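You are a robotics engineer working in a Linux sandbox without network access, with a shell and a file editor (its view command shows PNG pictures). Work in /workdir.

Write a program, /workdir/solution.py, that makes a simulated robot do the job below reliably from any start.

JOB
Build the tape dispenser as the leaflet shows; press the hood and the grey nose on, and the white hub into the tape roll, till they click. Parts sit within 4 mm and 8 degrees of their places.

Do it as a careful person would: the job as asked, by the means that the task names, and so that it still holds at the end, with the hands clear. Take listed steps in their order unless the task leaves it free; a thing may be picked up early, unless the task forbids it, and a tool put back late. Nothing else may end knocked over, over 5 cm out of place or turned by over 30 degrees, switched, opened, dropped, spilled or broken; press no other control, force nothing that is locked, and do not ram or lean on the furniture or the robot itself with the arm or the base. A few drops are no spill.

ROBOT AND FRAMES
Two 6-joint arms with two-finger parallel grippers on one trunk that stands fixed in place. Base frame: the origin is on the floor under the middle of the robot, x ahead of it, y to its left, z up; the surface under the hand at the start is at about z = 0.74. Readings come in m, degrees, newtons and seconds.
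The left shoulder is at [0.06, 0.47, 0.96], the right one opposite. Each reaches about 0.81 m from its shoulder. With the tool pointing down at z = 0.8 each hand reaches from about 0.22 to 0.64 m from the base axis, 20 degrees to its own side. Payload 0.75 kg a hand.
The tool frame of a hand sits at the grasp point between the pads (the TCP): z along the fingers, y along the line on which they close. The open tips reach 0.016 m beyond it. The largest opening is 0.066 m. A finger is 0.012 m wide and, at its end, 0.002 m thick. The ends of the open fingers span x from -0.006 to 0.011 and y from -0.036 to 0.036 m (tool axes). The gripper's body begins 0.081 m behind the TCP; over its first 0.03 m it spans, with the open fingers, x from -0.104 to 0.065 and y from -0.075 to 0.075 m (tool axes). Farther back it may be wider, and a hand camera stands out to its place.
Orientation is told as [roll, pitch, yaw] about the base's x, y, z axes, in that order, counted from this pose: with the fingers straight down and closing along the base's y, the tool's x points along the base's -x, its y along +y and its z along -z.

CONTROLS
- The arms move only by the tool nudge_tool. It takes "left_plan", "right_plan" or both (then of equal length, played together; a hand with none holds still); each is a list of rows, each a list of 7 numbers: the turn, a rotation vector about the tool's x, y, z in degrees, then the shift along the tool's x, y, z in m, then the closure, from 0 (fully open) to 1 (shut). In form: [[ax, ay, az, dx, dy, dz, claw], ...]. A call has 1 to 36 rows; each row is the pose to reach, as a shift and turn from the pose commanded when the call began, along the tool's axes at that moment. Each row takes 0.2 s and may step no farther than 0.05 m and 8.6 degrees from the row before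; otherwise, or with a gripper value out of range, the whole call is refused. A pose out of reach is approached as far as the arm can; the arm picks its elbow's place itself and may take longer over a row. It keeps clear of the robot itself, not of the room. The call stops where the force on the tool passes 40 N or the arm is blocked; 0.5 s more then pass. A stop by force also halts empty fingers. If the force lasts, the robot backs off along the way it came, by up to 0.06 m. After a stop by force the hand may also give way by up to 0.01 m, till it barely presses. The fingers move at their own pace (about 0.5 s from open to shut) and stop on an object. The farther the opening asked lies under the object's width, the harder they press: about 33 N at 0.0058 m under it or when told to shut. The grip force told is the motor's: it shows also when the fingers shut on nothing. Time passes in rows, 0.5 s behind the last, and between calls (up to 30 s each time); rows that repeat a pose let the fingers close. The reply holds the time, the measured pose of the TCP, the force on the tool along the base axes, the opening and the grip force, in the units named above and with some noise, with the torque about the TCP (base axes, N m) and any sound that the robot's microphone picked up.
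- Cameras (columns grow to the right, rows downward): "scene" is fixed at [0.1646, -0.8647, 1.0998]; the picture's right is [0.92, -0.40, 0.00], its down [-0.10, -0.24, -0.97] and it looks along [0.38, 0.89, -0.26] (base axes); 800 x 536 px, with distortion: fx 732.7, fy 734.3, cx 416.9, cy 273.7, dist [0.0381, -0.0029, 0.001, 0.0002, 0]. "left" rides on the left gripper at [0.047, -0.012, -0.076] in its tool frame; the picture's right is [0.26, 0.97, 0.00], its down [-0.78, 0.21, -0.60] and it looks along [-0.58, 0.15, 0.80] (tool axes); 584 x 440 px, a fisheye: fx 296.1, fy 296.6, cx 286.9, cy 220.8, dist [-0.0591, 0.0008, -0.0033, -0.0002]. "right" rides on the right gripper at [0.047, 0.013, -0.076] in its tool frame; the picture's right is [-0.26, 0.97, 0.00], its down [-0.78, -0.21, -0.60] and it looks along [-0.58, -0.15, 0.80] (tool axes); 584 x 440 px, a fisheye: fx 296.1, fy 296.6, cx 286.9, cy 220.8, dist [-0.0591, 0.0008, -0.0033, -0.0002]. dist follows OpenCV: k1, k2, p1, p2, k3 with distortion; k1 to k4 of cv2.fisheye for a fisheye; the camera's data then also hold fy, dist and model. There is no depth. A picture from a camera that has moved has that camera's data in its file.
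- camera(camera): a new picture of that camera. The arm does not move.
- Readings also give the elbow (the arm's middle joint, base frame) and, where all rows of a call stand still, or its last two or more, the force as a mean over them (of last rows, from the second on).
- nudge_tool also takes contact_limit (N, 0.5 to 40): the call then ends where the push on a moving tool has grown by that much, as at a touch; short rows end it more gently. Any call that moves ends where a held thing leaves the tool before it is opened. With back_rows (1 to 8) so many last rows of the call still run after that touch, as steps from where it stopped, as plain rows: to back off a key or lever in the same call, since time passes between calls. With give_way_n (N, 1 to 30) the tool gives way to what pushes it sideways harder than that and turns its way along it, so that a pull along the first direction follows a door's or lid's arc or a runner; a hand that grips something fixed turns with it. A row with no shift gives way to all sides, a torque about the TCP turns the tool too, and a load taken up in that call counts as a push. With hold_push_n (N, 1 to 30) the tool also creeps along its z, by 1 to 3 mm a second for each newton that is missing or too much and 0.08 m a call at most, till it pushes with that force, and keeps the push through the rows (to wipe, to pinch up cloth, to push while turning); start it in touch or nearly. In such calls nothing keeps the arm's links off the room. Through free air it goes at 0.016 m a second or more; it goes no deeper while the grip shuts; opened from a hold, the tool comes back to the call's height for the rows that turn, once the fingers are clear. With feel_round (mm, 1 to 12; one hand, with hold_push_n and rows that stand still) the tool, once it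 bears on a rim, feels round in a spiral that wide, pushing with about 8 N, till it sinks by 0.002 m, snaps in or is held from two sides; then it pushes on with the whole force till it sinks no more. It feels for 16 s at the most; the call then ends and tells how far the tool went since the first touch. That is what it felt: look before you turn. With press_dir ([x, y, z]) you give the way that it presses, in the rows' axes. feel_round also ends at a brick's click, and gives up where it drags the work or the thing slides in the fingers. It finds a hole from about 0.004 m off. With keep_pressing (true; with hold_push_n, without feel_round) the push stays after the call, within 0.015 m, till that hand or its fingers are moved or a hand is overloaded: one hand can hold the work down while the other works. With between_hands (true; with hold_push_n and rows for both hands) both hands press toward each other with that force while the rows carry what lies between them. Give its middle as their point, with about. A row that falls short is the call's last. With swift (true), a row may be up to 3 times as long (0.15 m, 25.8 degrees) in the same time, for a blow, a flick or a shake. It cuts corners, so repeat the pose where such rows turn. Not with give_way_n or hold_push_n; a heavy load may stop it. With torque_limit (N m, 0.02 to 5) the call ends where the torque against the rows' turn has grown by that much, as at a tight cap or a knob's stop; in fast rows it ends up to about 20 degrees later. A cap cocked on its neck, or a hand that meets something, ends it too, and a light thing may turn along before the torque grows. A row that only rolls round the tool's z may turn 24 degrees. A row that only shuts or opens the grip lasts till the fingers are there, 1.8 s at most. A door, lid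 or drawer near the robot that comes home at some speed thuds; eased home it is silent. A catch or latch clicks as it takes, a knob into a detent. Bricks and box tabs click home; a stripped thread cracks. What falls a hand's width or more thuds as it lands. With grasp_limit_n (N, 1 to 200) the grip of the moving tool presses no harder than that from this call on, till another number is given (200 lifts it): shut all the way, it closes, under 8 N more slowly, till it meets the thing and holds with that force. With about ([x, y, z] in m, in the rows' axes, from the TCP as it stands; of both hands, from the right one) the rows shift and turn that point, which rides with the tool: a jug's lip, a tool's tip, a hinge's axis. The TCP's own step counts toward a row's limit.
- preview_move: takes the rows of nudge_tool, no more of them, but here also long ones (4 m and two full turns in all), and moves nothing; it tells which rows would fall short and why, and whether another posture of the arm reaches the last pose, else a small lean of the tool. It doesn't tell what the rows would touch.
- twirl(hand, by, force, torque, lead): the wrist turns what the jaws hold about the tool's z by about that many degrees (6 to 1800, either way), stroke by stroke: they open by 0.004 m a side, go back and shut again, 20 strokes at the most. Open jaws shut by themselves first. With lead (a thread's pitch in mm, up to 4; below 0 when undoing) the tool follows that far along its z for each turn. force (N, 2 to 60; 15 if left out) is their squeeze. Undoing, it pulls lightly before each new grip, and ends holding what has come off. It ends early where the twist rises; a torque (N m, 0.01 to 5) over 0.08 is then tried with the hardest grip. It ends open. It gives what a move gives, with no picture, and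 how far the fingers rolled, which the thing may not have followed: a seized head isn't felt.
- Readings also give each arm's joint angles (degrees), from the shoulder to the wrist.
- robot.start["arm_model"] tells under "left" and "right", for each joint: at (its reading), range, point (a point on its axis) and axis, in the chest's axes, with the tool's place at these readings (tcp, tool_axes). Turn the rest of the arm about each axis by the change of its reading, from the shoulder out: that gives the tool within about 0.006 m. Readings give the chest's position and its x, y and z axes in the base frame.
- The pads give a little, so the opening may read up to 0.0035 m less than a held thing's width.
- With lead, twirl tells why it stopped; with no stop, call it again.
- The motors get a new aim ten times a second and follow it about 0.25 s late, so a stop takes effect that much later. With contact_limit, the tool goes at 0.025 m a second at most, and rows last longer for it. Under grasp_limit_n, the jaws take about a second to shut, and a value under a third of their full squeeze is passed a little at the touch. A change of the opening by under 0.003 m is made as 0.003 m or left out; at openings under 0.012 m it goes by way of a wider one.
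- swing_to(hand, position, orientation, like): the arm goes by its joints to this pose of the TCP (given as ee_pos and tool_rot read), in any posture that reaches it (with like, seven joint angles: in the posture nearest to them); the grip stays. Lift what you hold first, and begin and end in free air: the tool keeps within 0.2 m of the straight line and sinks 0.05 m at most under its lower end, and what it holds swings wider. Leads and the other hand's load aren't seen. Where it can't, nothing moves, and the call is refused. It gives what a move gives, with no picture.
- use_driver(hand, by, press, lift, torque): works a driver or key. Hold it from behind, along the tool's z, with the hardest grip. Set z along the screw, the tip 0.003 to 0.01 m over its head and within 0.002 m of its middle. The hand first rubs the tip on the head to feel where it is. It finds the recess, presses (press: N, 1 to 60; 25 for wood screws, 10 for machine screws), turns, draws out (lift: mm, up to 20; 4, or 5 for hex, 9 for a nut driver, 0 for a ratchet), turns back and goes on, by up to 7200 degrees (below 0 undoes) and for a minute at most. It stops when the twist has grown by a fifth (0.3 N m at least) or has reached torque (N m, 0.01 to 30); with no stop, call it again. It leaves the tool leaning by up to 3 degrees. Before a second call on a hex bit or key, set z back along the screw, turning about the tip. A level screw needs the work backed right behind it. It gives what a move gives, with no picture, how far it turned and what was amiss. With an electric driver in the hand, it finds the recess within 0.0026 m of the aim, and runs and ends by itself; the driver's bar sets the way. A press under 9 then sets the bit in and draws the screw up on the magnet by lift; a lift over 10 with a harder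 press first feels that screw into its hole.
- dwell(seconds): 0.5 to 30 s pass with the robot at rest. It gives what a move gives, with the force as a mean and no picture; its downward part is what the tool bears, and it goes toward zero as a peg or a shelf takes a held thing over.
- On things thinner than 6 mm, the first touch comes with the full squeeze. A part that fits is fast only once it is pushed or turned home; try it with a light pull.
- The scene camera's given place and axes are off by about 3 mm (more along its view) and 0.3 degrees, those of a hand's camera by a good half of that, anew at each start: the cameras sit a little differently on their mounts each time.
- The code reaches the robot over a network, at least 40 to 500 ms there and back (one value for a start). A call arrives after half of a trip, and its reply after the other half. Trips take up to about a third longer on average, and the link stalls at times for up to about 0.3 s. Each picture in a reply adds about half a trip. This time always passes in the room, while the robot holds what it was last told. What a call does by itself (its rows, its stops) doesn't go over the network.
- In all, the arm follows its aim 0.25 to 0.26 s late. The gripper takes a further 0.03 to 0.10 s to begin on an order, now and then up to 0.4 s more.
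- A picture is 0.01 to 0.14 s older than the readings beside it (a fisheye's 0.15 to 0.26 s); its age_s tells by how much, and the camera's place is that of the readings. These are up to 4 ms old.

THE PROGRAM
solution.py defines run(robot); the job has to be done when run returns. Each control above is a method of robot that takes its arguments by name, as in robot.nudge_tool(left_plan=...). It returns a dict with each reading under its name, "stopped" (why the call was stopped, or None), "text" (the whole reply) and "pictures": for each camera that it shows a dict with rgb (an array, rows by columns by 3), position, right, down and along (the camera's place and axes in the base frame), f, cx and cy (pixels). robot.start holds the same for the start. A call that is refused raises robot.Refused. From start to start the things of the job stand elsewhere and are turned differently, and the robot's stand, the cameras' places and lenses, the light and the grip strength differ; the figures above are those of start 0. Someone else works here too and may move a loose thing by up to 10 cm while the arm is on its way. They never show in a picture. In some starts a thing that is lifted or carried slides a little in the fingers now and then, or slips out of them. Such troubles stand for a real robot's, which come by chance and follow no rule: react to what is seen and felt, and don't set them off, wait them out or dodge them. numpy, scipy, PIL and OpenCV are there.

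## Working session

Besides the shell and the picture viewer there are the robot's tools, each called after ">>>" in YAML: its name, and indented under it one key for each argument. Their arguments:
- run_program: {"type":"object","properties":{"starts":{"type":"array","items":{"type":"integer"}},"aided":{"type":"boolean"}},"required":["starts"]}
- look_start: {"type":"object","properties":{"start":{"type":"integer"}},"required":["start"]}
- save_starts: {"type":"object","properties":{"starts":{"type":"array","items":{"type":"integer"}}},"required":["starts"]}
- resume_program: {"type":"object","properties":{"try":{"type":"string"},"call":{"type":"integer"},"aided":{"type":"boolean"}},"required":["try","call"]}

Start 0 reads:
time: 0.0
left_ee_pos: [0.2749, 0.0935, 1.057]
left_tool_rot: [0.7, 0.3, 0.0]
left_contact_force: [-0.1, 0.5, 1.1]
left_ft_torque: [0.0, 0.02, -0.01]
left_finger_gap: 0.066
left_finger_force: 0.2
left_joint angles: [60.3, 15.4, 0.0, 70.1, 0.0, 95.3, 60.2]
left_elbow: [0.1279, 0.351, 1.233]
right_ee_pos: [0.3735, -0.1881, 1.0098]
right_tool_rot: [-0.5, 0.5, 0.0]
right_contact_force: [0.3, 0.7, 0.1]
right_ft_torque: [-0.04, 0.0, 0.02]
right_finger_gap: 0.066
right_finger_force: 0.1
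right_joint angles: [42.0, 13.0, 0.0, 82.6, 0.0, 85.1, 41.9]
right_elbow: [0.153, -0.3858, 1.2392]
chest position: [0.0001, 0.0002, 0.96]
chest axes: [[1.0, 0.0, 0.0], [0.0, 1.0, 0.0], [0.0, 0.0, 1.0]]
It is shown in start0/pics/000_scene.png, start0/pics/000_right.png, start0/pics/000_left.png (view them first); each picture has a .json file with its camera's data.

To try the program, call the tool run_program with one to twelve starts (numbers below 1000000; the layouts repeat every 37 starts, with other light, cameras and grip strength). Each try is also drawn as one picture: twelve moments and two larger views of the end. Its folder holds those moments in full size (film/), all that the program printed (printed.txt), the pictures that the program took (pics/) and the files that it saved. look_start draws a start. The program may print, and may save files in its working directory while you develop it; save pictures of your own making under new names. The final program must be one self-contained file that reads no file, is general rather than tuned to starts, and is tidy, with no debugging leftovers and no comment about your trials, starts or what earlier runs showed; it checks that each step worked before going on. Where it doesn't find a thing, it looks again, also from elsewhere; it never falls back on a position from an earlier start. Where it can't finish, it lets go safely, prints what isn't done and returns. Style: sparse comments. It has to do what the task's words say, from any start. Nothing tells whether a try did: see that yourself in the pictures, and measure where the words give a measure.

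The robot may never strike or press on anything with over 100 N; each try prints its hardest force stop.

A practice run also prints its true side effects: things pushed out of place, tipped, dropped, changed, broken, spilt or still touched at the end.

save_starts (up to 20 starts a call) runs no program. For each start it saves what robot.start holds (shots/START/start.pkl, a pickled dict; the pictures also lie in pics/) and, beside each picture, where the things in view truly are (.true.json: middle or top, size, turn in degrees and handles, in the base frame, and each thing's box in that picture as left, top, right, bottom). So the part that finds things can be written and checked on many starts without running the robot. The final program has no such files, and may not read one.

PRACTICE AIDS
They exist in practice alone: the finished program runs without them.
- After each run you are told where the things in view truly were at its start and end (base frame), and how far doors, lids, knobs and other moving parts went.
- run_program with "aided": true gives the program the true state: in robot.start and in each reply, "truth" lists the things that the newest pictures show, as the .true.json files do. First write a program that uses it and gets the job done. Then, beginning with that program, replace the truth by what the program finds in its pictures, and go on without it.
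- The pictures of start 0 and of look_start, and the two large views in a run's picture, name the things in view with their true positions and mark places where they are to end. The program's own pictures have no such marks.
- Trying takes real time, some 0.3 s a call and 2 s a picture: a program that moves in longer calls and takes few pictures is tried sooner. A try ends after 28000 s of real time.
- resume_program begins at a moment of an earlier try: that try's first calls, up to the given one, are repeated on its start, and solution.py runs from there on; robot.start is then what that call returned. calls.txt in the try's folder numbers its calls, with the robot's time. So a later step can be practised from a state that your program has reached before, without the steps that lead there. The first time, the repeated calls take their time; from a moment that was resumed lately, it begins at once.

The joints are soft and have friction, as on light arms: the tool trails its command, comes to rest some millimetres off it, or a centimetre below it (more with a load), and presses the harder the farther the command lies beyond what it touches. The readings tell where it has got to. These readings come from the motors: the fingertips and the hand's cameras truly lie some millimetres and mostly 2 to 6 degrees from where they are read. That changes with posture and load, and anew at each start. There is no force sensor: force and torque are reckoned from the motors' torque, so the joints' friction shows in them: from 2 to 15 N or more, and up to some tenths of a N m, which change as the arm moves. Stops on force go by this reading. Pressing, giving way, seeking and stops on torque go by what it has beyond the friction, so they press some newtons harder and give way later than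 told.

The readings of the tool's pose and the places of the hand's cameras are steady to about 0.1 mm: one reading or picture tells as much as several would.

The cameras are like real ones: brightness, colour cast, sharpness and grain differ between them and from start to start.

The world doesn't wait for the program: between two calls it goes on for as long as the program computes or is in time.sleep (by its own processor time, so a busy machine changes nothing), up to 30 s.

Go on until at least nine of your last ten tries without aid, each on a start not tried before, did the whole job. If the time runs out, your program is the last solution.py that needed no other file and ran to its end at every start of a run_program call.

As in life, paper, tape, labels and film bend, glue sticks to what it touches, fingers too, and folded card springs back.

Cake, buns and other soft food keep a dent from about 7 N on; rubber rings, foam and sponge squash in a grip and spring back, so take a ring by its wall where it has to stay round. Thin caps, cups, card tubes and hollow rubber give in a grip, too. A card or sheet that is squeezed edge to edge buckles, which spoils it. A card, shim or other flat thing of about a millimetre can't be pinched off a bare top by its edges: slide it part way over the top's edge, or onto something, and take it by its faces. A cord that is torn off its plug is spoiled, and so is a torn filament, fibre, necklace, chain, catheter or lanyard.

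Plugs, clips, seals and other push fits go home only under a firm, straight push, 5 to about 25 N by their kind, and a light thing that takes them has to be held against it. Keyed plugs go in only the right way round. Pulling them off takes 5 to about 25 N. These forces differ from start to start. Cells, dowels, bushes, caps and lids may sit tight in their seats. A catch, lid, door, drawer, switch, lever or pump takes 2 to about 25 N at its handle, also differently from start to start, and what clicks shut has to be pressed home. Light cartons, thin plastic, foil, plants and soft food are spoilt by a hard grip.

```bash
cd /workdir; ls -laR . | head -50; cat start0/pics/*.json; nproc; free -g; python3 -c "import cv2, scipy, numpy; print(cv2.__version__, scipy.__version__, numpy.__version__)"; pip list 2>/dev/null
```

```text
.:
total 16
drwxr-xr-x  4 agent agent 4096 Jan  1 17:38 .
drwxr-xr-x 22 root  root  4096 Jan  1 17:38 ..
drwxr-xr-x  2 agent agent 4096 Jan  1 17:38 pics
drwxr-xr-x  3 agent agent 4096 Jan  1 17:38 start0

./pics:
total 8
drwxr-xr-x 2 agent agent 4096 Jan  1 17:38 .
drwxr-xr-x 4 agent agent 4096 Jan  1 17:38 ..

./start0:
total 12
drwxr-xr-x 3 agent agent 4096 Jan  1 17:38 .
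drwxr-xr-x 4 agent agent 4096 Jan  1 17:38 ..
drwxr-xr-x 2 agent agent 4096 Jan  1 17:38 pics

./start0/pics:
total 1324
drwxr-xr-x 2 agent agent   4096 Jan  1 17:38 .
drwxr-xr-x 3 agent agent   4096 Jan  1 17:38 ..
-rw-r--r-- 1 agent agent    276 Jan  1  1970 000_left.json
-rw-r--r-- 1 agent agent 324349 Jan  1  1970 000_left.png
-rw-r--r-- 1 agent agent    278 Jan  1  1970 000_right.json
-rw-r--r-- 1 agent agent 343790 Jan  1  1970 000_right.png
-rw-r--r-- 1 agent agent    276 Jan  1  1970 000_scene.json
-rw-r--r-- 1 agent agent 663089 Jan  1  1970 000_scene.png
{"position": [0.2278, 0.0808, 1.1327], "right": [-0.2555, 0.9668, 0.0125], "down": [0.7795, 0.1983, 0.5942], "along": [0.5718, 0.1616, -0.8043], "f": 296.1, "cx": 286.9, "cy": 220.8, "fy": 296.6, "dist": [-0.0591, 0.0008, -0.0033, -0.0002], "model": "fisheye", "age_s": 0.247}{"position": [0.3271, -0.1756, 1.086], "right": [0.2558, 0.9667, -0.0119], "down": [0.7818, -0.1996, 0.5907], "along": [0.5686, -0.1604, -0.8068], "f": 296.1, "cx": 286.9, "cy": 220.8, "fy": 296.6, "dist": [-0.0591, 0.0008, -0.0033, -0.0002], "model": "fisheye", "age_s": 0.237}{"position": [0.1646, -0.8647, 1.0998], "right": [0.9183, -0.3958, 0.0], "down": [-0.1017, -0.2359, -0.9664], "along": [0.3825, 0.8875, -0.2569], "f": 732.7, "cx": 416.9, "cy": 273.7, "fy": 734.3, "dist": [0.0381, -0.0029, 0.001, 0.0002, 0], "model": "radial", "age_s": 0.025}2
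               total        used        free      shared  buff/cache   available
Mem:               3           0           3           0           0           3
Swap:              0           0           0
4.12.0 1.16.1 2.3.5
```

View /workdir/start0/pics/000_scene.png

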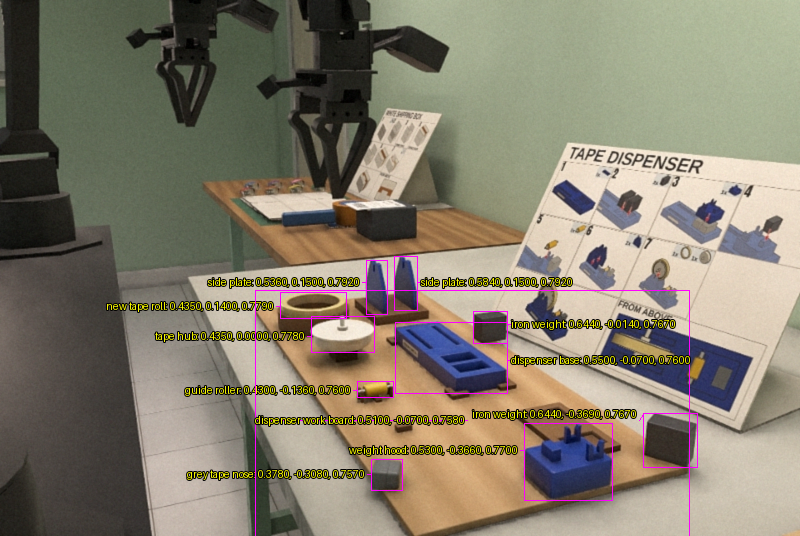

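View /workdir/start0/pics/000_right.png

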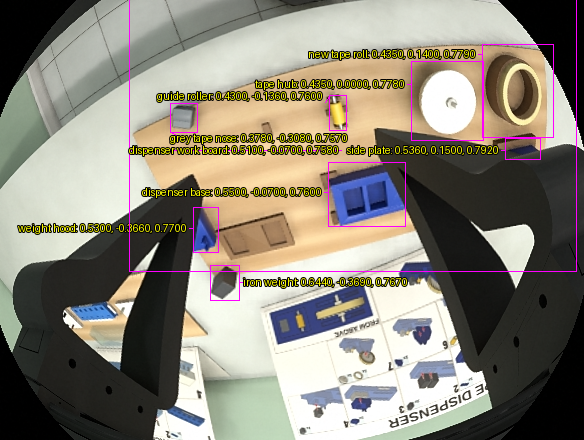

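View /workdir/start0/pics/000_left.png

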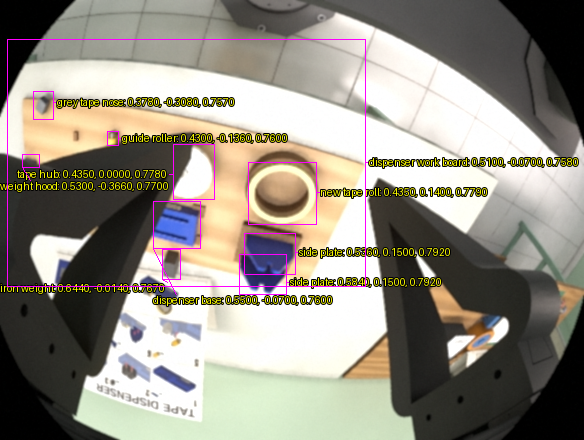

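>>> save_starts:
  starts: [0,1,2,3,4,5,6,7,8,9,10,11,12,13,14,15,16,17,18,19]

```text
shots/0: start.pkl, pics/000_scene.true.json, pics/000_right.true.json, pics/000_left.true.json
shots/1: start.pkl, pics/000_scene.true.json, pics/000_right.true.json, pics/000_left.true.json
shots/2: start.pkl, pics/000_scene.true.json, pics/000_right.true.json, pics/000_left.true.json
shots/3: start.pkl, pics/000_scene.true.json, pics/000_right.true.json, pics/000_left.true.json
shots/4: start.pkl, pics/000_scene.true.json, pics/000_right.true.json, pics/000_left.true.json
shots/5: start.pkl, pics/000_scene.true.json, pics/000_right.true.json, pics/000_left.true.json
shots/6: start.pkl, pics/000_scene.true.json, pics/000_right.true.json, pics/000_left.true.json
shots/7: start.pkl, pics/000_scene.true.json, pics/000_right.true.json, pics/000_left.true.json
shots/8: start.pkl, pics/000_scene.true.json, pics/000_right.true.json, pics/000_left.true.json
shots/9: start.pkl, pics/000_scene.true.json, pics/000_right.true.json, pics/000_left.true.json
shots/10: start.pkl, pics/000_scene.true.json, pics/000_right.true.json, pics/000_left.true.json
shots/11: start.pkl, pics/000_scene.true.json, pics/000_right.true.json, pics/000_left.true.json
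shots/12: start.pkl, pics/000_scene.true.json, pics/000_right.true.json, pics/000_left.true.json
shots/13: start.pkl, pics/000_scene.true.json, pics/000_right.true.json, pics/000_left.true.json
shots/14: start.pkl, pics/000_scene.true.json, pics/000_right.true.json, pics/000_left.true.json
shots/15: start.pkl, pics/000_scene.true.json, pics/000_right.true.json, pics/000_left.true.json
shots/16: start.pkl, pics/000_scene.true.json, pics/000_right.true.json, pics/000_left.true.json
shots/17: start.pkl, pics/000_scene.true.json, pics/000_right.true.json, pics/000_left.true.json
shots/18: start.pkl, pics/000_scene.true.json, pics/000_right.true.json, pics/000_left.true.json
shots/19: start.pkl, pics/000_scene.true.json, pics/000_right.true.json, pics/000_left.true.json
```

```bash
cd /workdir; ls shots/0/pics; cat shots/0/pics/000_scene.true.json; python3 -c "
import pickle
d=pickle.load(open('shots/0/start.pkl','rb'))
for k,v in d.items():
    if k=='pictures':
        for c,p in v.items(): print(c,{a:(b if a!='rgb' else b.shape) for a,b in p.items()})
    else: print(k,repr(v))
"
```

```text
000_left.json
000_left.png
000_left.true.json
000_right.json
000_right.png
000_right.true.json
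000_scene.json
000_scene.png
000_scene.true.json
{"time_s": 0.0, "things": [{"name": "side plate", "centre": [0.536, 0.15, 0.792], "size": [0.08, 0.006, 0.082], "yaw": -90.0, "tilt": 0, "foot_top_z": [0.751, 0.833], "box": [366, 260, 387, 314]}, {"name": "iron weight", "centre": [0.644, -0.369, 0.767], "size": [0.024, 0.04, 0.036], "yaw": -148.0, "tilt": 0, "foot_top_z": [0.749, 0.785], "box": [643, 413, 697, 467]}, {"name": "side plate", "centre": [0.584, 0.15, 0.792], "size": [0.08, 0.006, 0.082], "yaw": -90.0, "tilt": 0, "foot_top_z": [0.751, 0.833], "box": [394, 256, 417, 310]}, {"name": "iron weight", "centre": [0.644, -0.014, 0.767], "size": [0.024, 0.04, 0.036], "yaw": 92.0, "tilt": 0, "foot_top_z": [0.749, 0.785], "box": [473, 311, 507, 343]}, {"name": "guide roller", "centre": [0.43, -0.136, 0.76], "size": [0.014, 0.014, 0.042], "yaw": -90.0, "tilt": 90, "foot_top_z": [0.752, 0.767], "box": [357, 381, 393, 397]}, {"name": "tape hub", "centre": [0.435, 0.0, 0.778], "size": [0.081, 0.081, 0.054], "yaw": -90.0, "tilt": 180, "foot_top_z": [0.751, 0.805], "box": [311, 316, 374, 352]}, {"name": "weight hood", "centre": [0.53, -0.366, 0.77], "size": [0.064, 0.048, 0.042], "yaw": 180.0, "tilt": 0, "foot_top_z": [0.749, 0.791], "box": [524, 423, 612, 500]}, {"name": "grey tape nose", "centre": [0.378, -0.308, 0.757], "size": [0.017, 0.025, 0.025], "yaw": -19.0, "tilt": 90, "foot_top_z": [0.749, 0.766], "box": [371, 459, 402, 490]}, {"name": "new tape roll", "centre": [0.435, 0.14, 0.779], "size": [0.094, 0.094, 0.014], "yaw": -90.0, "tilt": 180, "foot_top_z": [0.772, 0.786], "box": [280, 292, 346, 318]}, {"name": "dispenser work board", "centre": [0.51, -0.07, 0.758], "size": [0.64, 0.28, 0.036], "yaw": -90.0, "tilt": 0, "foot_top_z": [0.74, 0.776], "box": [255, 290, 689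, 545]}, {"name": "dispenser base", "centre": [0.55, -0.07, 0.76], "size": [0.192, 0.066, 0.022], "yaw": -90.0, "tilt": 0, "foot_top_z": [0.749, 0.771], "box": [395, 322, 507, 393]}]}stopped None
text 'time: 0.0\nleft_ee_pos: [0.2749, 0.0935, 1.057]\nleft_tool_rot: [0.7, 0.3, 0.0]\nleft_contact_force: [-0.1, 0.5, 1.1]\nleft_ft_torque: [0.0, 0.02, -0.01]\nleft_finger_gap: 0.066\nleft_finger_force: 0.2\nleft_joint angles: [60.3, 15.4, 0.0, 70.1, 0.0, 95.3, 60.2]\nleft_elbow: [0.1279, 0.351, 1.233]\nright_ee_pos: [0.3735, -0.1881, 1.0098]\nright_tool_rot: [-0.5, 0.5, 0.0]\nright_contact_force: [0.3, 0.7, 0.1]\nright_ft_torque: [-0.04, 0.0, 0.02]\nright_finger_gap: 0.066\nright_finger_force: 0.1\nright_joint angles: [42.0, 13.0, 0.0, 82.6, 0.0, 85.1, 41.9]\nright_elbow: [0.153, -0.3858, 1.2392]\nchest position: [0.0001, 0.0002, 0.96]\nchest axes: [[1.0, 0.0, 0.0], [0.0, 1.0, 0.0], [0.0, 0.0, 1.0]]'
time 0.0
left_ee_pos [0.2749, 0.0935, 1.057]
left_tool_rot [0.7, 0.3, 0.0]
left_contact_force [-0.1, 0.5, 1.1]
left_ft_torque [0.0, 0.02, -0.01]
left_finger_gap 0.066
left_finger_force 0.2
left_joint angles [60.3, 15.4, 0.0, 70.1, 0.0, 95.3, 60.2]
left_elbow [0.1279, 0.351, 1.233]
right_ee_pos [0.3735, -0.1881, 1.0098]
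right_tool_rot [-0.5, 0.5, 0.0]
right_contact_force [0.3, 0.7, 0.1]
right_ft_torque [-0.04, 0.0, 0.02]
right_finger_gap 0.066
right_finger_force 0.1
right_joint angles [42.0, 13.0, 0.0, 82.6, 0.0, 85.1, 41.9]
right_elbow [0.153, -0.3858, 1.2392]
chest position [0.0001, 0.0002, 0.96]
chest axes [[1.0, 0.0, 0.0], [0.0, 1.0, 0.0], [0.0, 0.0, 1.0]]
scene {'position': array([ 0.1646, -0.8647,  1.0998]), 'right': array([ 0.9183, -0.3958,  0.    ]), 'down': array([-0.1017, -0.2359, -0.9664]), 'along': array([ 0.3825,  0.8875, -0.2569]), 'f': 732.7, 'cx': 416.9, 'cy': 273.7, 'fy': 734.3, 'dist': array([ 0.0381, -0.0029,  0.001 ,  0.0002,  0.    ]), 'model': 'radial', 'age_s': 0.025, 'rgb': (536, 800, 3)}
right {'position': array([ 0.3271, -0.1756,  1.086 ]), 'right': array([ 0.2558,  0.9667, -0.0119]), 'down': array([ 0.7818, -0.1996,  0.5907]), 'along': array([ 0.5686, -0.1604, -0.8068]), 'f': 296.1, 'cx': 286.9, 'cy': 220.8, 'fy': 296.6, 'dist': array([-0.0591,  0.0008, -0.0033, -0.0002]), 'model': 'fisheye', 'age_s': 0.237, 'rgb': (440, 584, 3)}
left {'position': array([0.2278, 0.0808, 1.1327]), 'right': array([-0.2555,  0.9668,  0.0125]), 'down': array([0.7795, 0.1983, 0.5942]), 'along': array([ 0.5718,  0.1616, -0.8043]), 'f': 296.1, 'cx': 286.9, 'cy': 220.8, 'fy': 296.6, 'dist': array([-0.0591,  0.0008, -0.0033, -0.0002]), 'model': 'fisheye', 'age_s': 0.247, 'rgb': (440, 584, 3)}
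arm_model {'left': {'at': [60.31, 15.37, 0.0, 70.14, -0.03, 95.25, 60.23], 'range': [[-175.0, 175.0], [-104.0, 70.0], [0.0, 0.0], [2.0, 178.0], [-175.0, 175.0], [-105.0, 126.0], [-175.0, 175.0]], 'point': [[0.06, 0.47, -0.048], [0.06, 0.47, 0.0], [0.06, 0.47, 0.0], [0.1278, 0.351, 0.2735], [0.2266, 0.1778, 0.2891], [0.276, 0.0912, 0.2969], [0.2753, 0.0924, 0.1922]], 'axis': [[0.0, 0.0, -1.0], [0.8687, 0.4953, 0.0], [0.0, 0.0, 0.0], [0.8687, 0.4953, 0.0], [-0.4938, 0.8661, -0.0782], [0.8687, 0.4953, 0.0006], [0.0061, -0.0118, 0.9999]], 'slides': [False, False, False, False, False, False, False], 'tcp': [0.2748, 0.0936, 0.0972], 'tool_axes': [[-1.0, 0.0006, 0.0053], [0.0007, 0.9999, 0.0118], [-0.0053, 0.0118, -0.9999]]}, 'right': {'at': [41.97, 13.04, 0.0, 82.58, 0.0, 85.13, 41.9], 'range': [[-175.0, 175.0], [-104.0, 70.0], [0.0, 0.0], [2.0, 178.0], [-175.0, 175.0], [-105.0, 126.0], [-175.0, 175.0]], 'point': [[0.06, -0.47, -0.0481], [0.06, -0.47, 0.0], [0.06, -0.47, 0.0], [0.1535, -0.3859, 0.2788], [0.3015, -0.2528, 0.2592], [0.3755, -0.1863, 0.2494], [0.3744, -0.1872, 0.1447]], 'axis': [[0.0, 0.0, 1.0], [-0.6687, 0.7435, 0.0], [0.0, 0.0, 0.0], [-0.6687, 0.7435, 0.0], [0.74, 0.6655, -0.098], [-0.6687, 0.7435, 0.0], [-0.0098, -0.0088, -0.9999]], 'slides': [False, False, False, False, False, False, False], 'tcp': [0.3736, -0.1881, 0.0497], 'tool_axes': [[-1.0, -0.0003, 0.009], [-0.0003, 1.0, -0.0088], [-0.009, -0.0088, -0.9999]]}}
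```

```bash
cd /workdir; mkdir -p tmp; python3 -c "
import cv2,numpy as np
ims=[cv2.imread(f'shots/{i}/pics/000_scene.png') for i in range(20)]
print([i.shape for i in ims])
for k in range(0,20,4):
    cv2.imwrite(f'tmp/sc{k}.png',np.vstack([np.hstack(ims[k:k+2]),np.hstack(ims[k+2:k+4])]))
"
```

```text
[(536, 800, 3), (536, 800, 3), (536, 800, 3), (536, 800, 3), (536, 800, 3), (536, 800, 3), (536, 800, 3), (536, 800, 3), (536, 800, 3), (536, 800, 3), (536, 800, 3), (536, 800, 3), (536, 800, 3), (536, 800, 3), (536, 800, 3), (536, 800, 3), (536, 800, 3), (536, 800, 3), (536, 800, 3), (536, 800, 3)]
```

View /workdir/tmp/sc0.png

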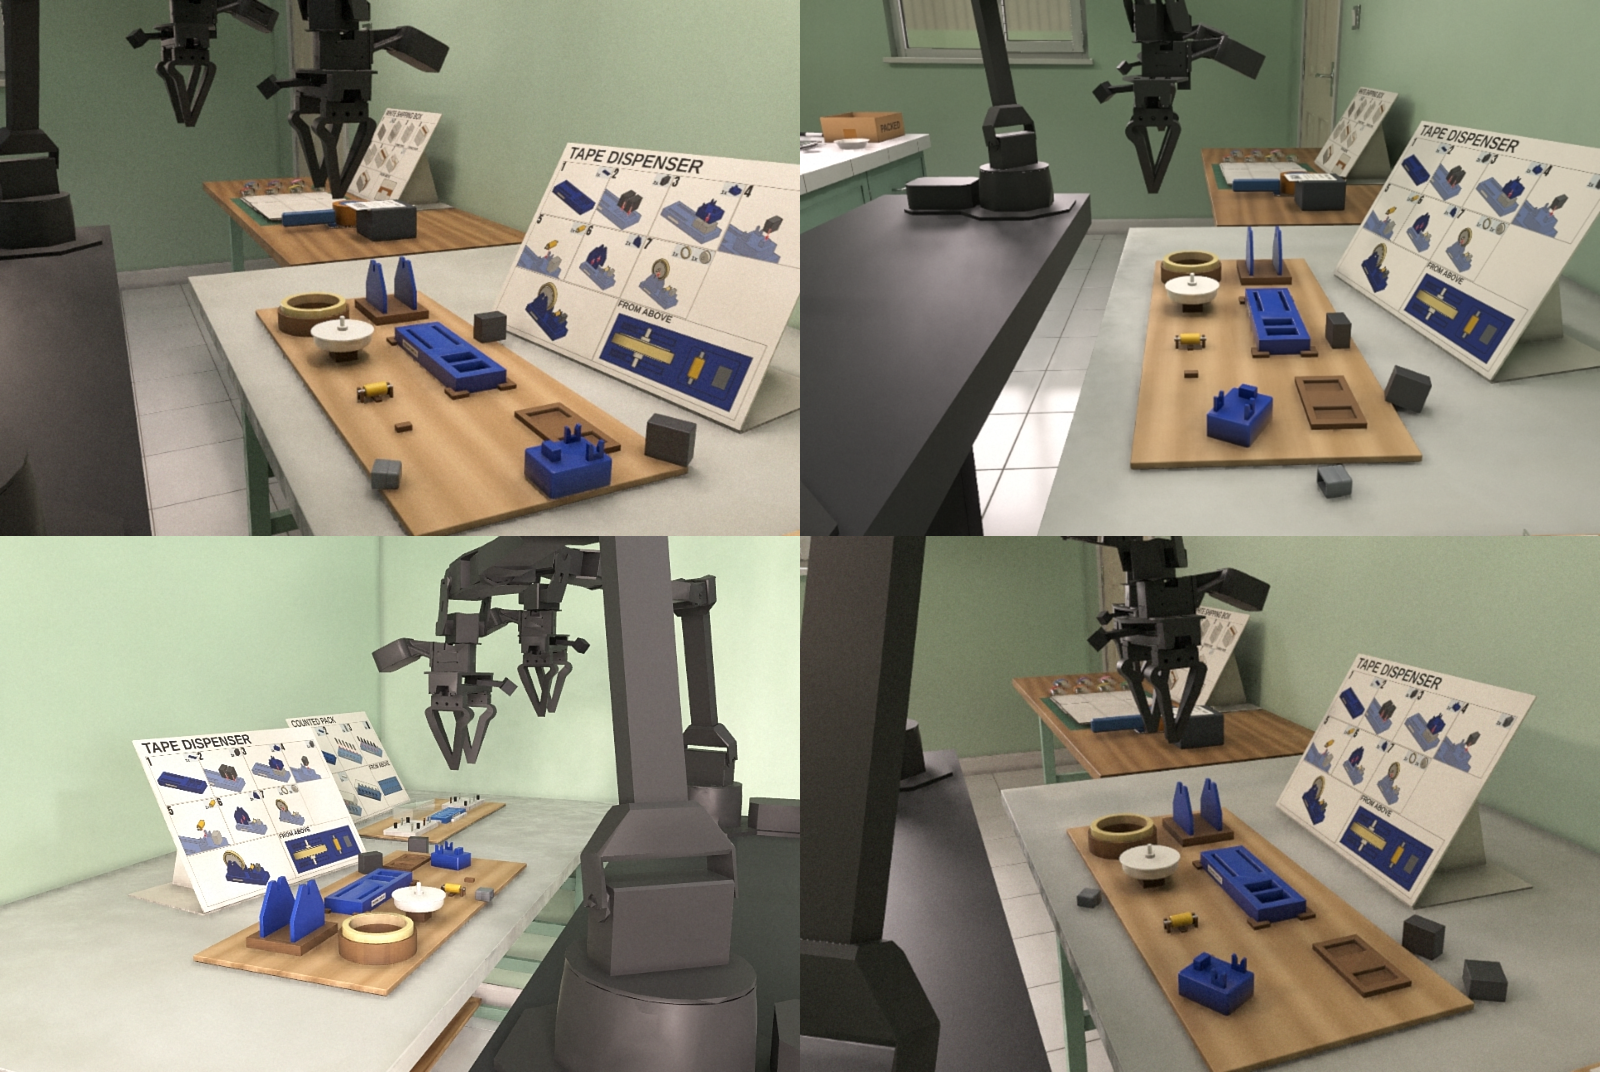

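View /workdir/tmp/sc4.png

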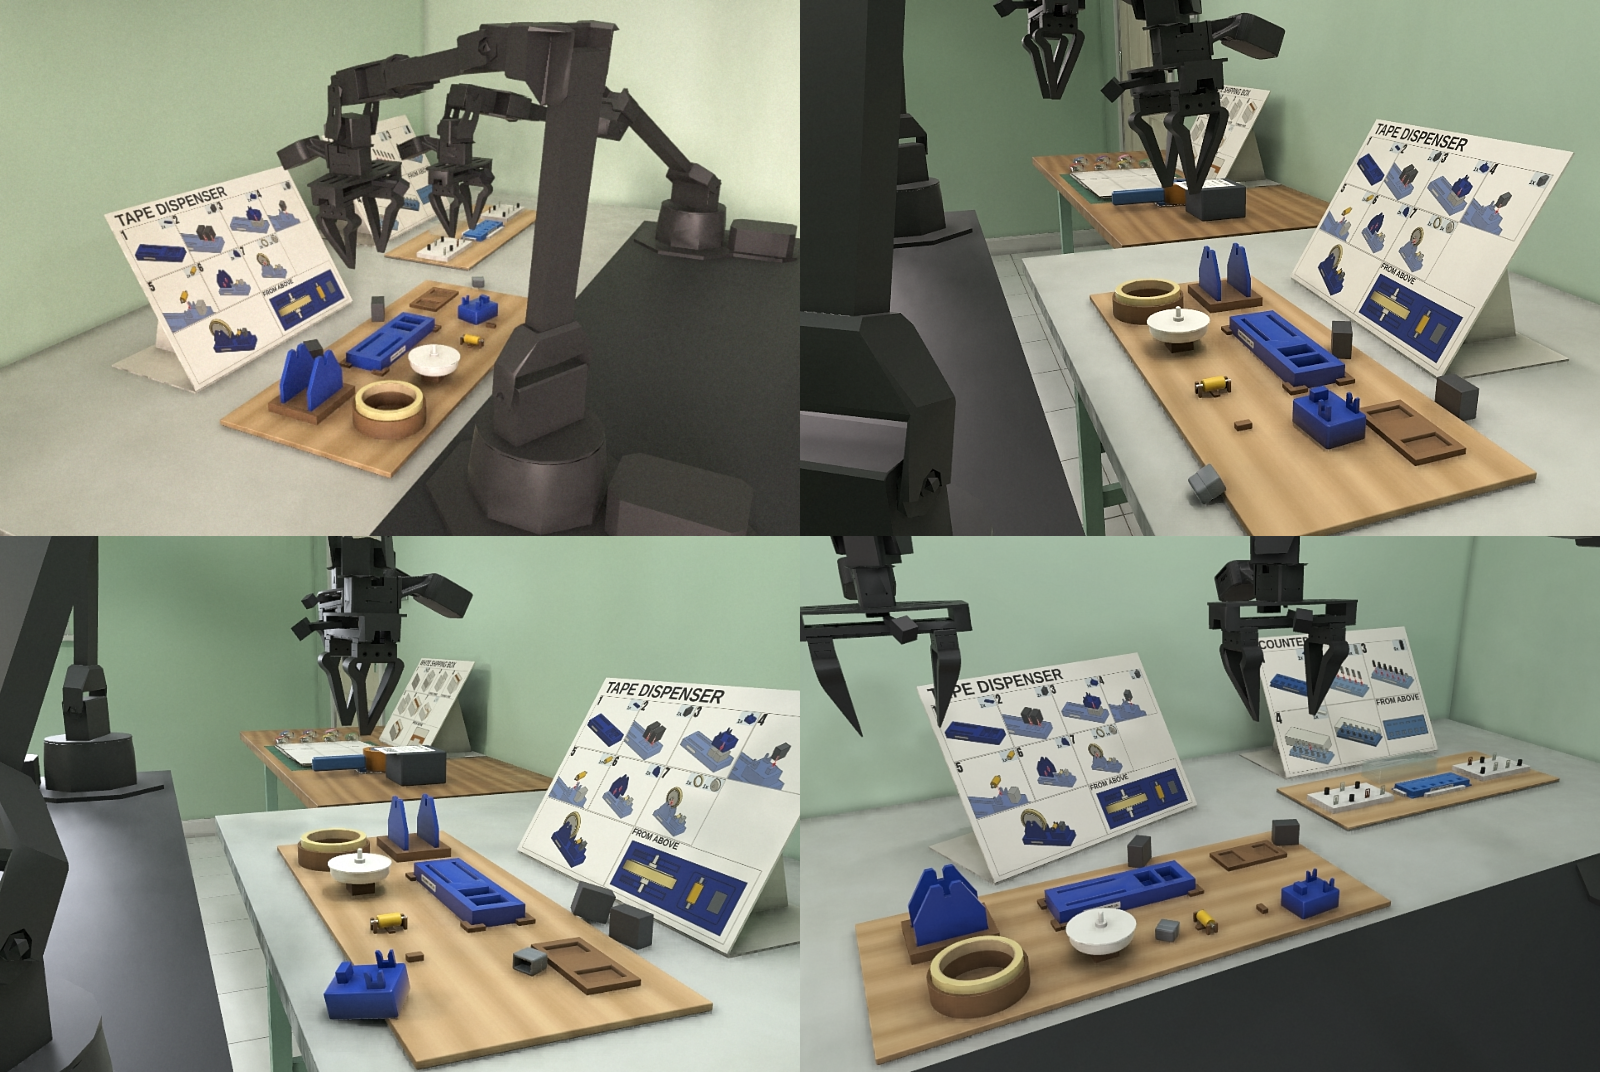

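```bash
cd /workdir; python3 -c "
import json,pickle
for i in range(20):
    T={}
    for c in ['scene','left','right']:
        for t in json.load(open(f'shots/{i}/pics/000_{c}.true.json'))['things']:
            T[(t['name'],tuple(t['centre']))]=t
    d=pickle.load(open(f'shots/{i}/start.pkl','rb'))
    print(i,d['left_ee_pos'],d['right_ee_pos'],d['chest position'],d['pictures']['scene']['position'])
    if i<7:
      for k in sorted(T): t=T[k]; print('   ',t['name'],t['centre'],t['size'],t['yaw'],t['tilt'],t['foot_top_z'], {a:b for a,b in t.items() if a not in 'name centre size yaw tilt foot_top_z box'.split()})
"
```

```text
0 [0.2749, 0.0935, 1.057] [0.3735, -0.1881, 1.0098] [0.0001, 0.0002, 0.96] [ 0.1646 -0.8647  1.0998]
    dispenser base [0.55, -0.07, 0.76] [0.192, 0.066, 0.022] -90.0 0 [0.749, 0.771] {}
    dispenser work board [0.51, -0.07, 0.758] [0.64, 0.28, 0.036] -90.0 0 [0.74, 0.776] {}
    grey tape nose [0.378, -0.308, 0.757] [0.017, 0.025, 0.025] -19.0 90 [0.749, 0.766] {}
    guide roller [0.43, -0.136, 0.76] [0.014, 0.014, 0.042] -90.0 90 [0.752, 0.767] {}
    iron weight [0.644, -0.369, 0.767] [0.024, 0.04, 0.036] -148.0 0 [0.749, 0.785] {}
    iron weight [0.644, -0.014, 0.767] [0.024, 0.04, 0.036] 92.0 0 [0.749, 0.785] {}
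    new tape roll [0.435, 0.14, 0.779] [0.094, 0.094, 0.014] -90.0 180 [0.772, 0.786] {}
    side plate [0.536, 0.15, 0.792] [0.08, 0.006, 0.082] -90.0 0 [0.751, 0.833] {}
    side plate [0.584, 0.15, 0.792] [0.08, 0.006, 0.082] -90.0 0 [0.751, 0.833] {}
    tape hub [0.435, 0.0, 0.778] [0.081, 0.081, 0.054] -90.0 180 [0.751, 0.805] {}
    weight hood [0.53, -0.366, 0.77] [0.064, 0.048, 0.042] 180.0 0 [0.749, 0.791] {}
1 [0.3337, 0.3298, 1.0166] [0.3463, -0.0709, 0.9914] [0.0, 0.0001, 0.9602] [ 0.372  -0.7734  1.116 ]
    dispenser base [0.5, 0.08, 0.76] [0.192, 0.066, 0.022] -90.0 0 [0.749, 0.771] {}
    dispenser work board [0.46, 0.08, 0.758] [0.64, 0.28, 0.036] -90.0 0 [0.74, 0.776] {}
    grey tape nose [0.506, -0.276, 0.748] [0.017, 0.025, 0.025] 10.0 90 [0.74, 0.757] {}
    guide roller [0.38, 0.014, 0.76] [0.014, 0.014, 0.042] -90.0 90 [0.752, 0.767] {}
    iron weight [0.576, 0.018, 0.767] [0.024, 0.04, 0.036] -178.0 0 [0.749, 0.785] {}
    iron weight [0.618, -0.136, 0.763] [0.024, 0.04, 0.036] 75.0 16 [0.74, 0.786] {}
    new tape roll [0.385, 0.29, 0.779] [0.094, 0.094, 0.014] -90.0 180 [0.772, 0.786] {}
    side plate [0.486, 0.3, 0.792] [0.08, 0.006, 0.082] -90.0 0 [0.751, 0.833] {}
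    side plate [0.534, 0.3, 0.792] [0.08, 0.006, 0.082] -90.0 0 [0.751, 0.833] {}
    tape hub [0.385, 0.15, 0.778] [0.081, 0.081, 0.054] -90.0 180 [0.751, 0.805] {}
    weight hood [0.429, -0.184, 0.77] [0.064, 0.048, 0.042] 60.0 0 [0.749, 0.791] {}
2 [0.3275, 0.1345, 1.0157] [0.2732, -0.0971, 1.0685] [-0.0001, 0.0001, 0.9601] [0.0257 0.9752 1.1066]
    dispenser base [0.55, -0.07, 0.76] [0.192, 0.066, 0.022] -90.0 0 [0.749, 0.771] {}
    dispenser work board [0.51, -0.07, 0.758] [0.64, 0.28, 0.036] -90.0 0 [0.74, 0.776] {}
    grey tape nose [0.374, -0.131, 0.757] [0.017, 0.025, 0.025] 0.0 90 [0.749, 0.766] {}
    guide roller [0.43, -0.135, 0.76] [0.014, 0.014, 0.042] -90.0 90 [0.752, 0.767] {}
    iron weight [0.607, -0.406, 0.758] [0.024, 0.04, 0.036] 102.0 0 [0.74, 0.776] {}
    iron weight [0.621, -0.21, 0.767] [0.024, 0.04, 0.036] -35.0 0 [0.749, 0.785] {}
    new tape roll [0.435, 0.14, 0.779] [0.094, 0.094, 0.014] -90.0 180 [0.772, 0.786] {}
    side plate [0.536, 0.15, 0.792] [0.08, 0.006, 0.082] -90.0 0 [0.751, 0.833] {}
    side plate [0.584, 0.15, 0.792] [0.08, 0.006, 0.082] -90.0 0 [0.751, 0.833] {}
    tape hub [0.435, 0.0, 0.778] [0.081, 0.081, 0.054] -90.0 180 [0.751, 0.805] {}
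    weight hood [0.499, -0.311, 0.77] [0.064, 0.048, 0.042] 168.0 0 [0.749, 0.791] {}
3 [0.4586, 0.3886, 0.9923] [0.3382, -0.102, 1.0195] [0.0001, -0.0, 0.9601] [ 0.1242 -0.7803  1.1771]
    dispenser base [0.5, 0.03, 0.76] [0.192, 0.066, 0.022] -90.0 0 [0.749, 0.771] {}
    dispenser work board [0.46, 0.03, 0.758] [0.64, 0.28, 0.036] -90.0 0 [0.74, 0.776] {}
    grey tape nose [0.297, 0.087, 0.748] [0.017, 0.025, 0.025] -130.0 90 [0.74, 0.757] {}
    guide roller [0.38, -0.035, 0.76] [0.014, 0.014, 0.042] -90.0 90 [0.752, 0.767] {}
    iron weight [0.623, -0.176, 0.758] [0.024, 0.04, 0.036] -158.0 0 [0.74, 0.776] {}
    iron weight [0.633, -0.265, 0.752] [0.024, 0.04, 0.036] -31.0 90 [0.74, 0.764] {}
    new tape roll [0.385, 0.24, 0.779] [0.094, 0.094, 0.014] -90.0 180 [0.772, 0.786] {}
    side plate [0.486, 0.25, 0.792] [0.08, 0.006, 0.082] -90.0 0 [0.751, 0.833] {}
    side plate [0.534, 0.25, 0.792] [0.08, 0.006, 0.082] -90.0 0 [0.751, 0.833] {}
    tape dispenser leaflet [0.779, 0.117, 0.873] [0.42, 0.193, 0.265] -92.0 0 [0.74, 1.005] {}
    tape hub [0.385, 0.1, 0.778] [0.081, 0.081, 0.054] -90.0 180 [0.751, 0.805] {}
    weight hood [0.366, -0.18, 0.77] [0.064, 0.048, 0.042] 120.0 0 [0.749, 0.791] {}
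4 [0.3543, 0.3168, 1.0067] [0.3534, 0.0168, 0.9642] [-0.0, 0.0001, 0.9599] [-0.1265  1.071   1.29  ]
    dispenser base [0.45, 0.08, 0.76] [0.192, 0.066, 0.022] -90.0 0 [0.749, 0.771] {}
    dispenser work board [0.41, 0.08, 0.758] [0.64, 0.28, 0.036] -90.0 0 [0.74, 0.776] {}
    grey tape nose [0.446, -0.277, 0.748] [0.017, 0.025, 0.025] 119.0 90 [0.74, 0.757] {}
    guide roller [0.33, 0.014, 0.76] [0.014, 0.014, 0.042] -90.0 90 [0.752, 0.767] {}
    iron weight [0.53, 0.199, 0.767] [0.024, 0.04, 0.036] 50.0 0 [0.749, 0.785] {}
    iron weight [0.536, -0.015, 0.767] [0.024, 0.04, 0.036] 29.0 0 [0.749, 0.785] {}
    new tape roll [0.335, 0.29, 0.779] [0.094, 0.094, 0.014] -90.0 180 [0.772, 0.786] {}
    side plate [0.436, 0.3, 0.792] [0.08, 0.006, 0.082] -90.0 0 [0.751, 0.833] {}
    side plate [0.484, 0.3, 0.792] [0.08, 0.006, 0.082] -90.0 0 [0.751, 0.833] {}
    tape dispenser leaflet [0.734, 0.133, 0.873] [0.42, 0.193, 0.265] -92.0 0 [0.74, 1.005] {}
    tape hub [0.335, 0.15, 0.778] [0.081, 0.081, 0.054] -90.0 180 [0.751, 0.805] {}
    weight hood [0.37, -0.102, 0.77] [0.064, 0.048, 0.042] -107.0 0 [0.749, 0.791] {}
5 [0.2637, 0.1222, 1.0764] [0.3285, -0.1304, 1.0094] [0.0, 0.0002, 0.9601] [ 0.1151 -0.7689  1.1234]
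    dispenser base [0.5, -0.02, 0.76] [0.192, 0.066, 0.022] -90.0 0 [0.749, 0.771] {}
    dispenser work board [0.46, -0.02, 0.758] [0.64, 0.28, 0.036] -90.0 0 [0.74, 0.776] {}
    grey tape nose [0.308, -0.253, 0.753] [0.017, 0.025, 0.025] -179.0 115 [0.74, 0.766] {}
    guide roller [0.38, -0.086, 0.76] [0.014, 0.014, 0.042] -90.0 90 [0.752, 0.767] {}
    iron weight [0.572, -0.043, 0.767] [0.024, 0.04, 0.036] 151.0 0 [0.749, 0.785] {}
    iron weight [0.615, -0.209, 0.758] [0.024, 0.04, 0.036] -179.0 0 [0.74, 0.776] {}
    new tape roll [0.385, 0.19, 0.779] [0.094, 0.094, 0.014] -90.0 180 [0.772, 0.786] {}
    side plate [0.486, 0.2, 0.792] [0.08, 0.006, 0.082] -90.0 0 [0.751, 0.833] {}
    side plate [0.534, 0.2, 0.792] [0.08, 0.006, 0.082] -90.0 0 [0.751, 0.833] {}
    tape hub [0.385, 0.05, 0.778] [0.081, 0.081, 0.054] -90.0 180 [0.751, 0.805] {}
    weight hood [0.459, -0.205, 0.77] [0.064, 0.048, 0.042] 96.0 0 [0.749, 0.791] {}
6 [0.4329, 0.3541, 1.0336] [0.3504, -0.053, 0.988] [-0.0, 0.0001, 0.9599] [ 0.1459 -0.7607  1.0594]
    dispenser base [0.5, 0.03, 0.76] [0.192, 0.066, 0.022] -90.0 0 [0.749, 0.771] {}
    dispenser work board [0.46, 0.03, 0.758] [0.64, 0.28, 0.036] -90.0 0 [0.74, 0.776] {}
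    grey tape nose [0.479, -0.177, 0.757] [0.017, 0.025, 0.025] 25.0 90 [0.749, 0.766] {}
    guide roller [0.38, -0.035, 0.76] [0.014, 0.014, 0.042] -90.0 90 [0.752, 0.767] {}
    iron weight [0.621, -0.067, 0.763] [0.024, 0.04, 0.036] 66.0 16 [0.74, 0.785] {}
    iron weight [0.625, -0.135, 0.758] [0.024, 0.04, 0.036] 14.0 0 [0.74, 0.776] {}
    new tape roll [0.385, 0.24, 0.779] [0.094, 0.094, 0.014] -90.0 180 [0.772, 0.786] {}
    side plate [0.486, 0.25, 0.792] [0.08, 0.006, 0.082] -90.0 0 [0.751, 0.833] {}
    side plate [0.534, 0.25, 0.792] [0.08, 0.006, 0.082] -90.0 0 [0.751, 0.833] {}
    tape hub [0.385, 0.1, 0.778] [0.081, 0.081, 0.054] -90.0 180 [0.751, 0.805] {}
    weight hood [0.31, -0.189, 0.768] [0.064, 0.048, 0.042] 146.0 11 [0.74, 0.797] {}
7 [0.4144, 0.2772, 1.0525] [0.2822, -0.068, 1.0528] [-0.0, -0.0, 0.9601] [-0.3065  0.3326  1.219 ]
8 [0.3108, 0.1709, 1.0764] [0.2841, -0.0578, 1.0612] [-0.0001, 0.0, 0.9601] [0.2358 0.8096 1.1719]
9 [0.3201, 0.1526, 1.0278] [0.3277, -0.1338, 1.0327] [-0.0, 0.0002, 0.9601] [ 0.1068 -0.8097  1.0892]
10 [0.361, 0.2108, 1.0034] [0.341, -0.0956, 1.0055] [0.0001, 0.0001, 0.96] [-0.1706  0.5074  1.2231]
11 [0.3546, 0.2227, 1.0438] [0.3473, -0.0658, 0.9635] [-0.0, -0.0, 0.96] [0.4083 0.8197 1.0529]
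12 [0.3213, 0.2682, 1.0766] [0.3526, -0.0362, 1.0141] [0.0001, -0.0001, 0.9599] [ 0.131  -0.7316  1.2165]
13 [0.4405, 0.3199, 1.0227] [0.3424, -0.0909, 1.0272] [-0.0, -0.0001, 0.96] [-0.0042  1.1438  1.3748]
14 [0.3155, 0.2755, 1.0919] [0.3469, -0.0663, 0.9957] [-0.0, -0.0, 0.9601] [0.1806 0.7607 1.2419]
15 [0.35, 0.2287, 1.0168] [0.3957, -0.1348, 0.9651] [-0.0, -0.0001, 0.9601] [ 0.1375 -0.8233  1.0563]
16 [0.3619, 0.2103, 1.0428] [0.2859, -0.0507, 1.0478] [0.0, 0.0, 0.96] [0.162  1.1382 1.1016]
17 [0.4075, 0.3754, 1.0065] [0.3482, -0.0621, 1.0258] [-0.0, 0.0002, 0.9602] [ 0.213  -0.7155  1.1559]
18 [0.3638, 0.2066, 1.0206] [0.2782, -0.0814, 1.0695] [-0.0, -0.0, 0.96] [ 0.2983 -0.7502  1.1053]
19 [0.3255, 0.1394, 1.0208] [0.2729, -0.0978, 1.0617] [-0.0003, -0.0, 0.96] [0.1777 0.7258 1.2394]
```

>>> save_starts:
  starts: [20,21,22,23,24,25,26,27,28,29,30,31,32,33,34,35,36,37,38,39]

```text
shots/20: start.pkl, pics/000_scene.true.json, pics/000_right.true.json, pics/000_left.true.json
shots/21: start.pkl, pics/000_scene.true.json, pics/000_right.true.json, pics/000_left.true.json
shots/22: start.pkl, pics/000_scene.true.json, pics/000_right.true.json, pics/000_left.true.json
shots/23: start.pkl, pics/000_scene.true.json, pics/000_right.true.json, pics/000_left.true.json
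shots/24: start.pkl, pics/000_scene.true.json, pics/000_right.true.json, pics/000_left.true.json
shots/25: start.pkl, pics/000_scene.true.json, pics/000_right.true.json, pics/000_left.true.json
shots/26: start.pkl, pics/000_scene.true.json, pics/000_right.true.json, pics/000_left.true.json
shots/27: start.pkl, pics/000_scene.true.json, pics/000_right.true.json, pics/000_left.true.json
shots/28: start.pkl, pics/000_scene.true.json, pics/000_right.true.json, pics/000_left.true.json
shots/29: start.pkl, pics/000_scene.true.json, pics/000_right.true.json, pics/000_left.true.json
shots/30: start.pkl, pics/000_scene.true.json, pics/000_right.true.json, pics/000_left.true.json
shots/31: start.pkl, pics/000_scene.true.json, pics/000_right.true.json, pics/000_left.true.json
shots/32: start.pkl, pics/000_scene.true.json, pics/000_right.true.json, pics/000_left.true.json
shots/33: start.pkl, pics/000_scene.true.json, pics/000_right.true.json, pics/000_left.true.json
shots/34: start.pkl, pics/000_scene.true.json, pics/000_right.true.json, pics/000_left.true.json
shots/35: start.pkl, pics/000_scene.true.json, pics/000_right.true.json, pics/000_left.true.json
shots/36: start.pkl, pics/000_scene.true.json, pics/000_right.true.json, pics/000_left.true.json
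shots/37: start.pkl, pics/000_scene.true.json, pics/000_right.true.json, pics/000_left.true.json
shots/38: start.pkl, pics/000_scene.true.json, pics/000_right.true.json, pics/000_left.true.json
shots/39: start.pkl, pics/000_scene.true.json, pics/000_right.true.json, pics/000_left.true.json
```

>>> look_start:
  start: 7

```text
time: 0.0
left_ee_pos: [0.4144, 0.2772, 1.0525]
left_tool_rot: [0.4, 0.5, 0.0]
left_contact_force: [-0.5, 0.2, 0.2]
left_ft_torque: [-0.02, -0.06, 0.02]
left_finger_gap: 0.0661
left_finger_force: 0.1
left_joint angles: [28.6, 9.0, 0.0, 80.0, -0.1, 91.6, 28.5]
left_elbow: [0.1528, 0.4191, 1.2472]
right_ee_pos: [0.2822, -0.068, 1.0528]
right_tool_rot: [-0.7, 0.3, 0.1]
right_contact_force: [1.2, -1.3, -1.1]
right_ft_torque: [0.02, 0.02, 0.0]
right_finger_gap: 0.0661
right_finger_force: 0.1
right_joint angles: [61.1, 21.2, 0.0, 62.2, 0.0, 97.4, 61.0]
right_elbow: [0.139, -0.326, 1.2178]
chest position: [-0.0, -0.0, 0.9601]
chest axes: [[1.0, 0.0, 0.0], [0.0, 1.0, 0.0], [0.0, 0.0, 1.0]]
pictures: runs/003_start7/pics/000_scene.png, runs/003_start7/pics/000_right.png, runs/003_start7/pics/000_left.png
```

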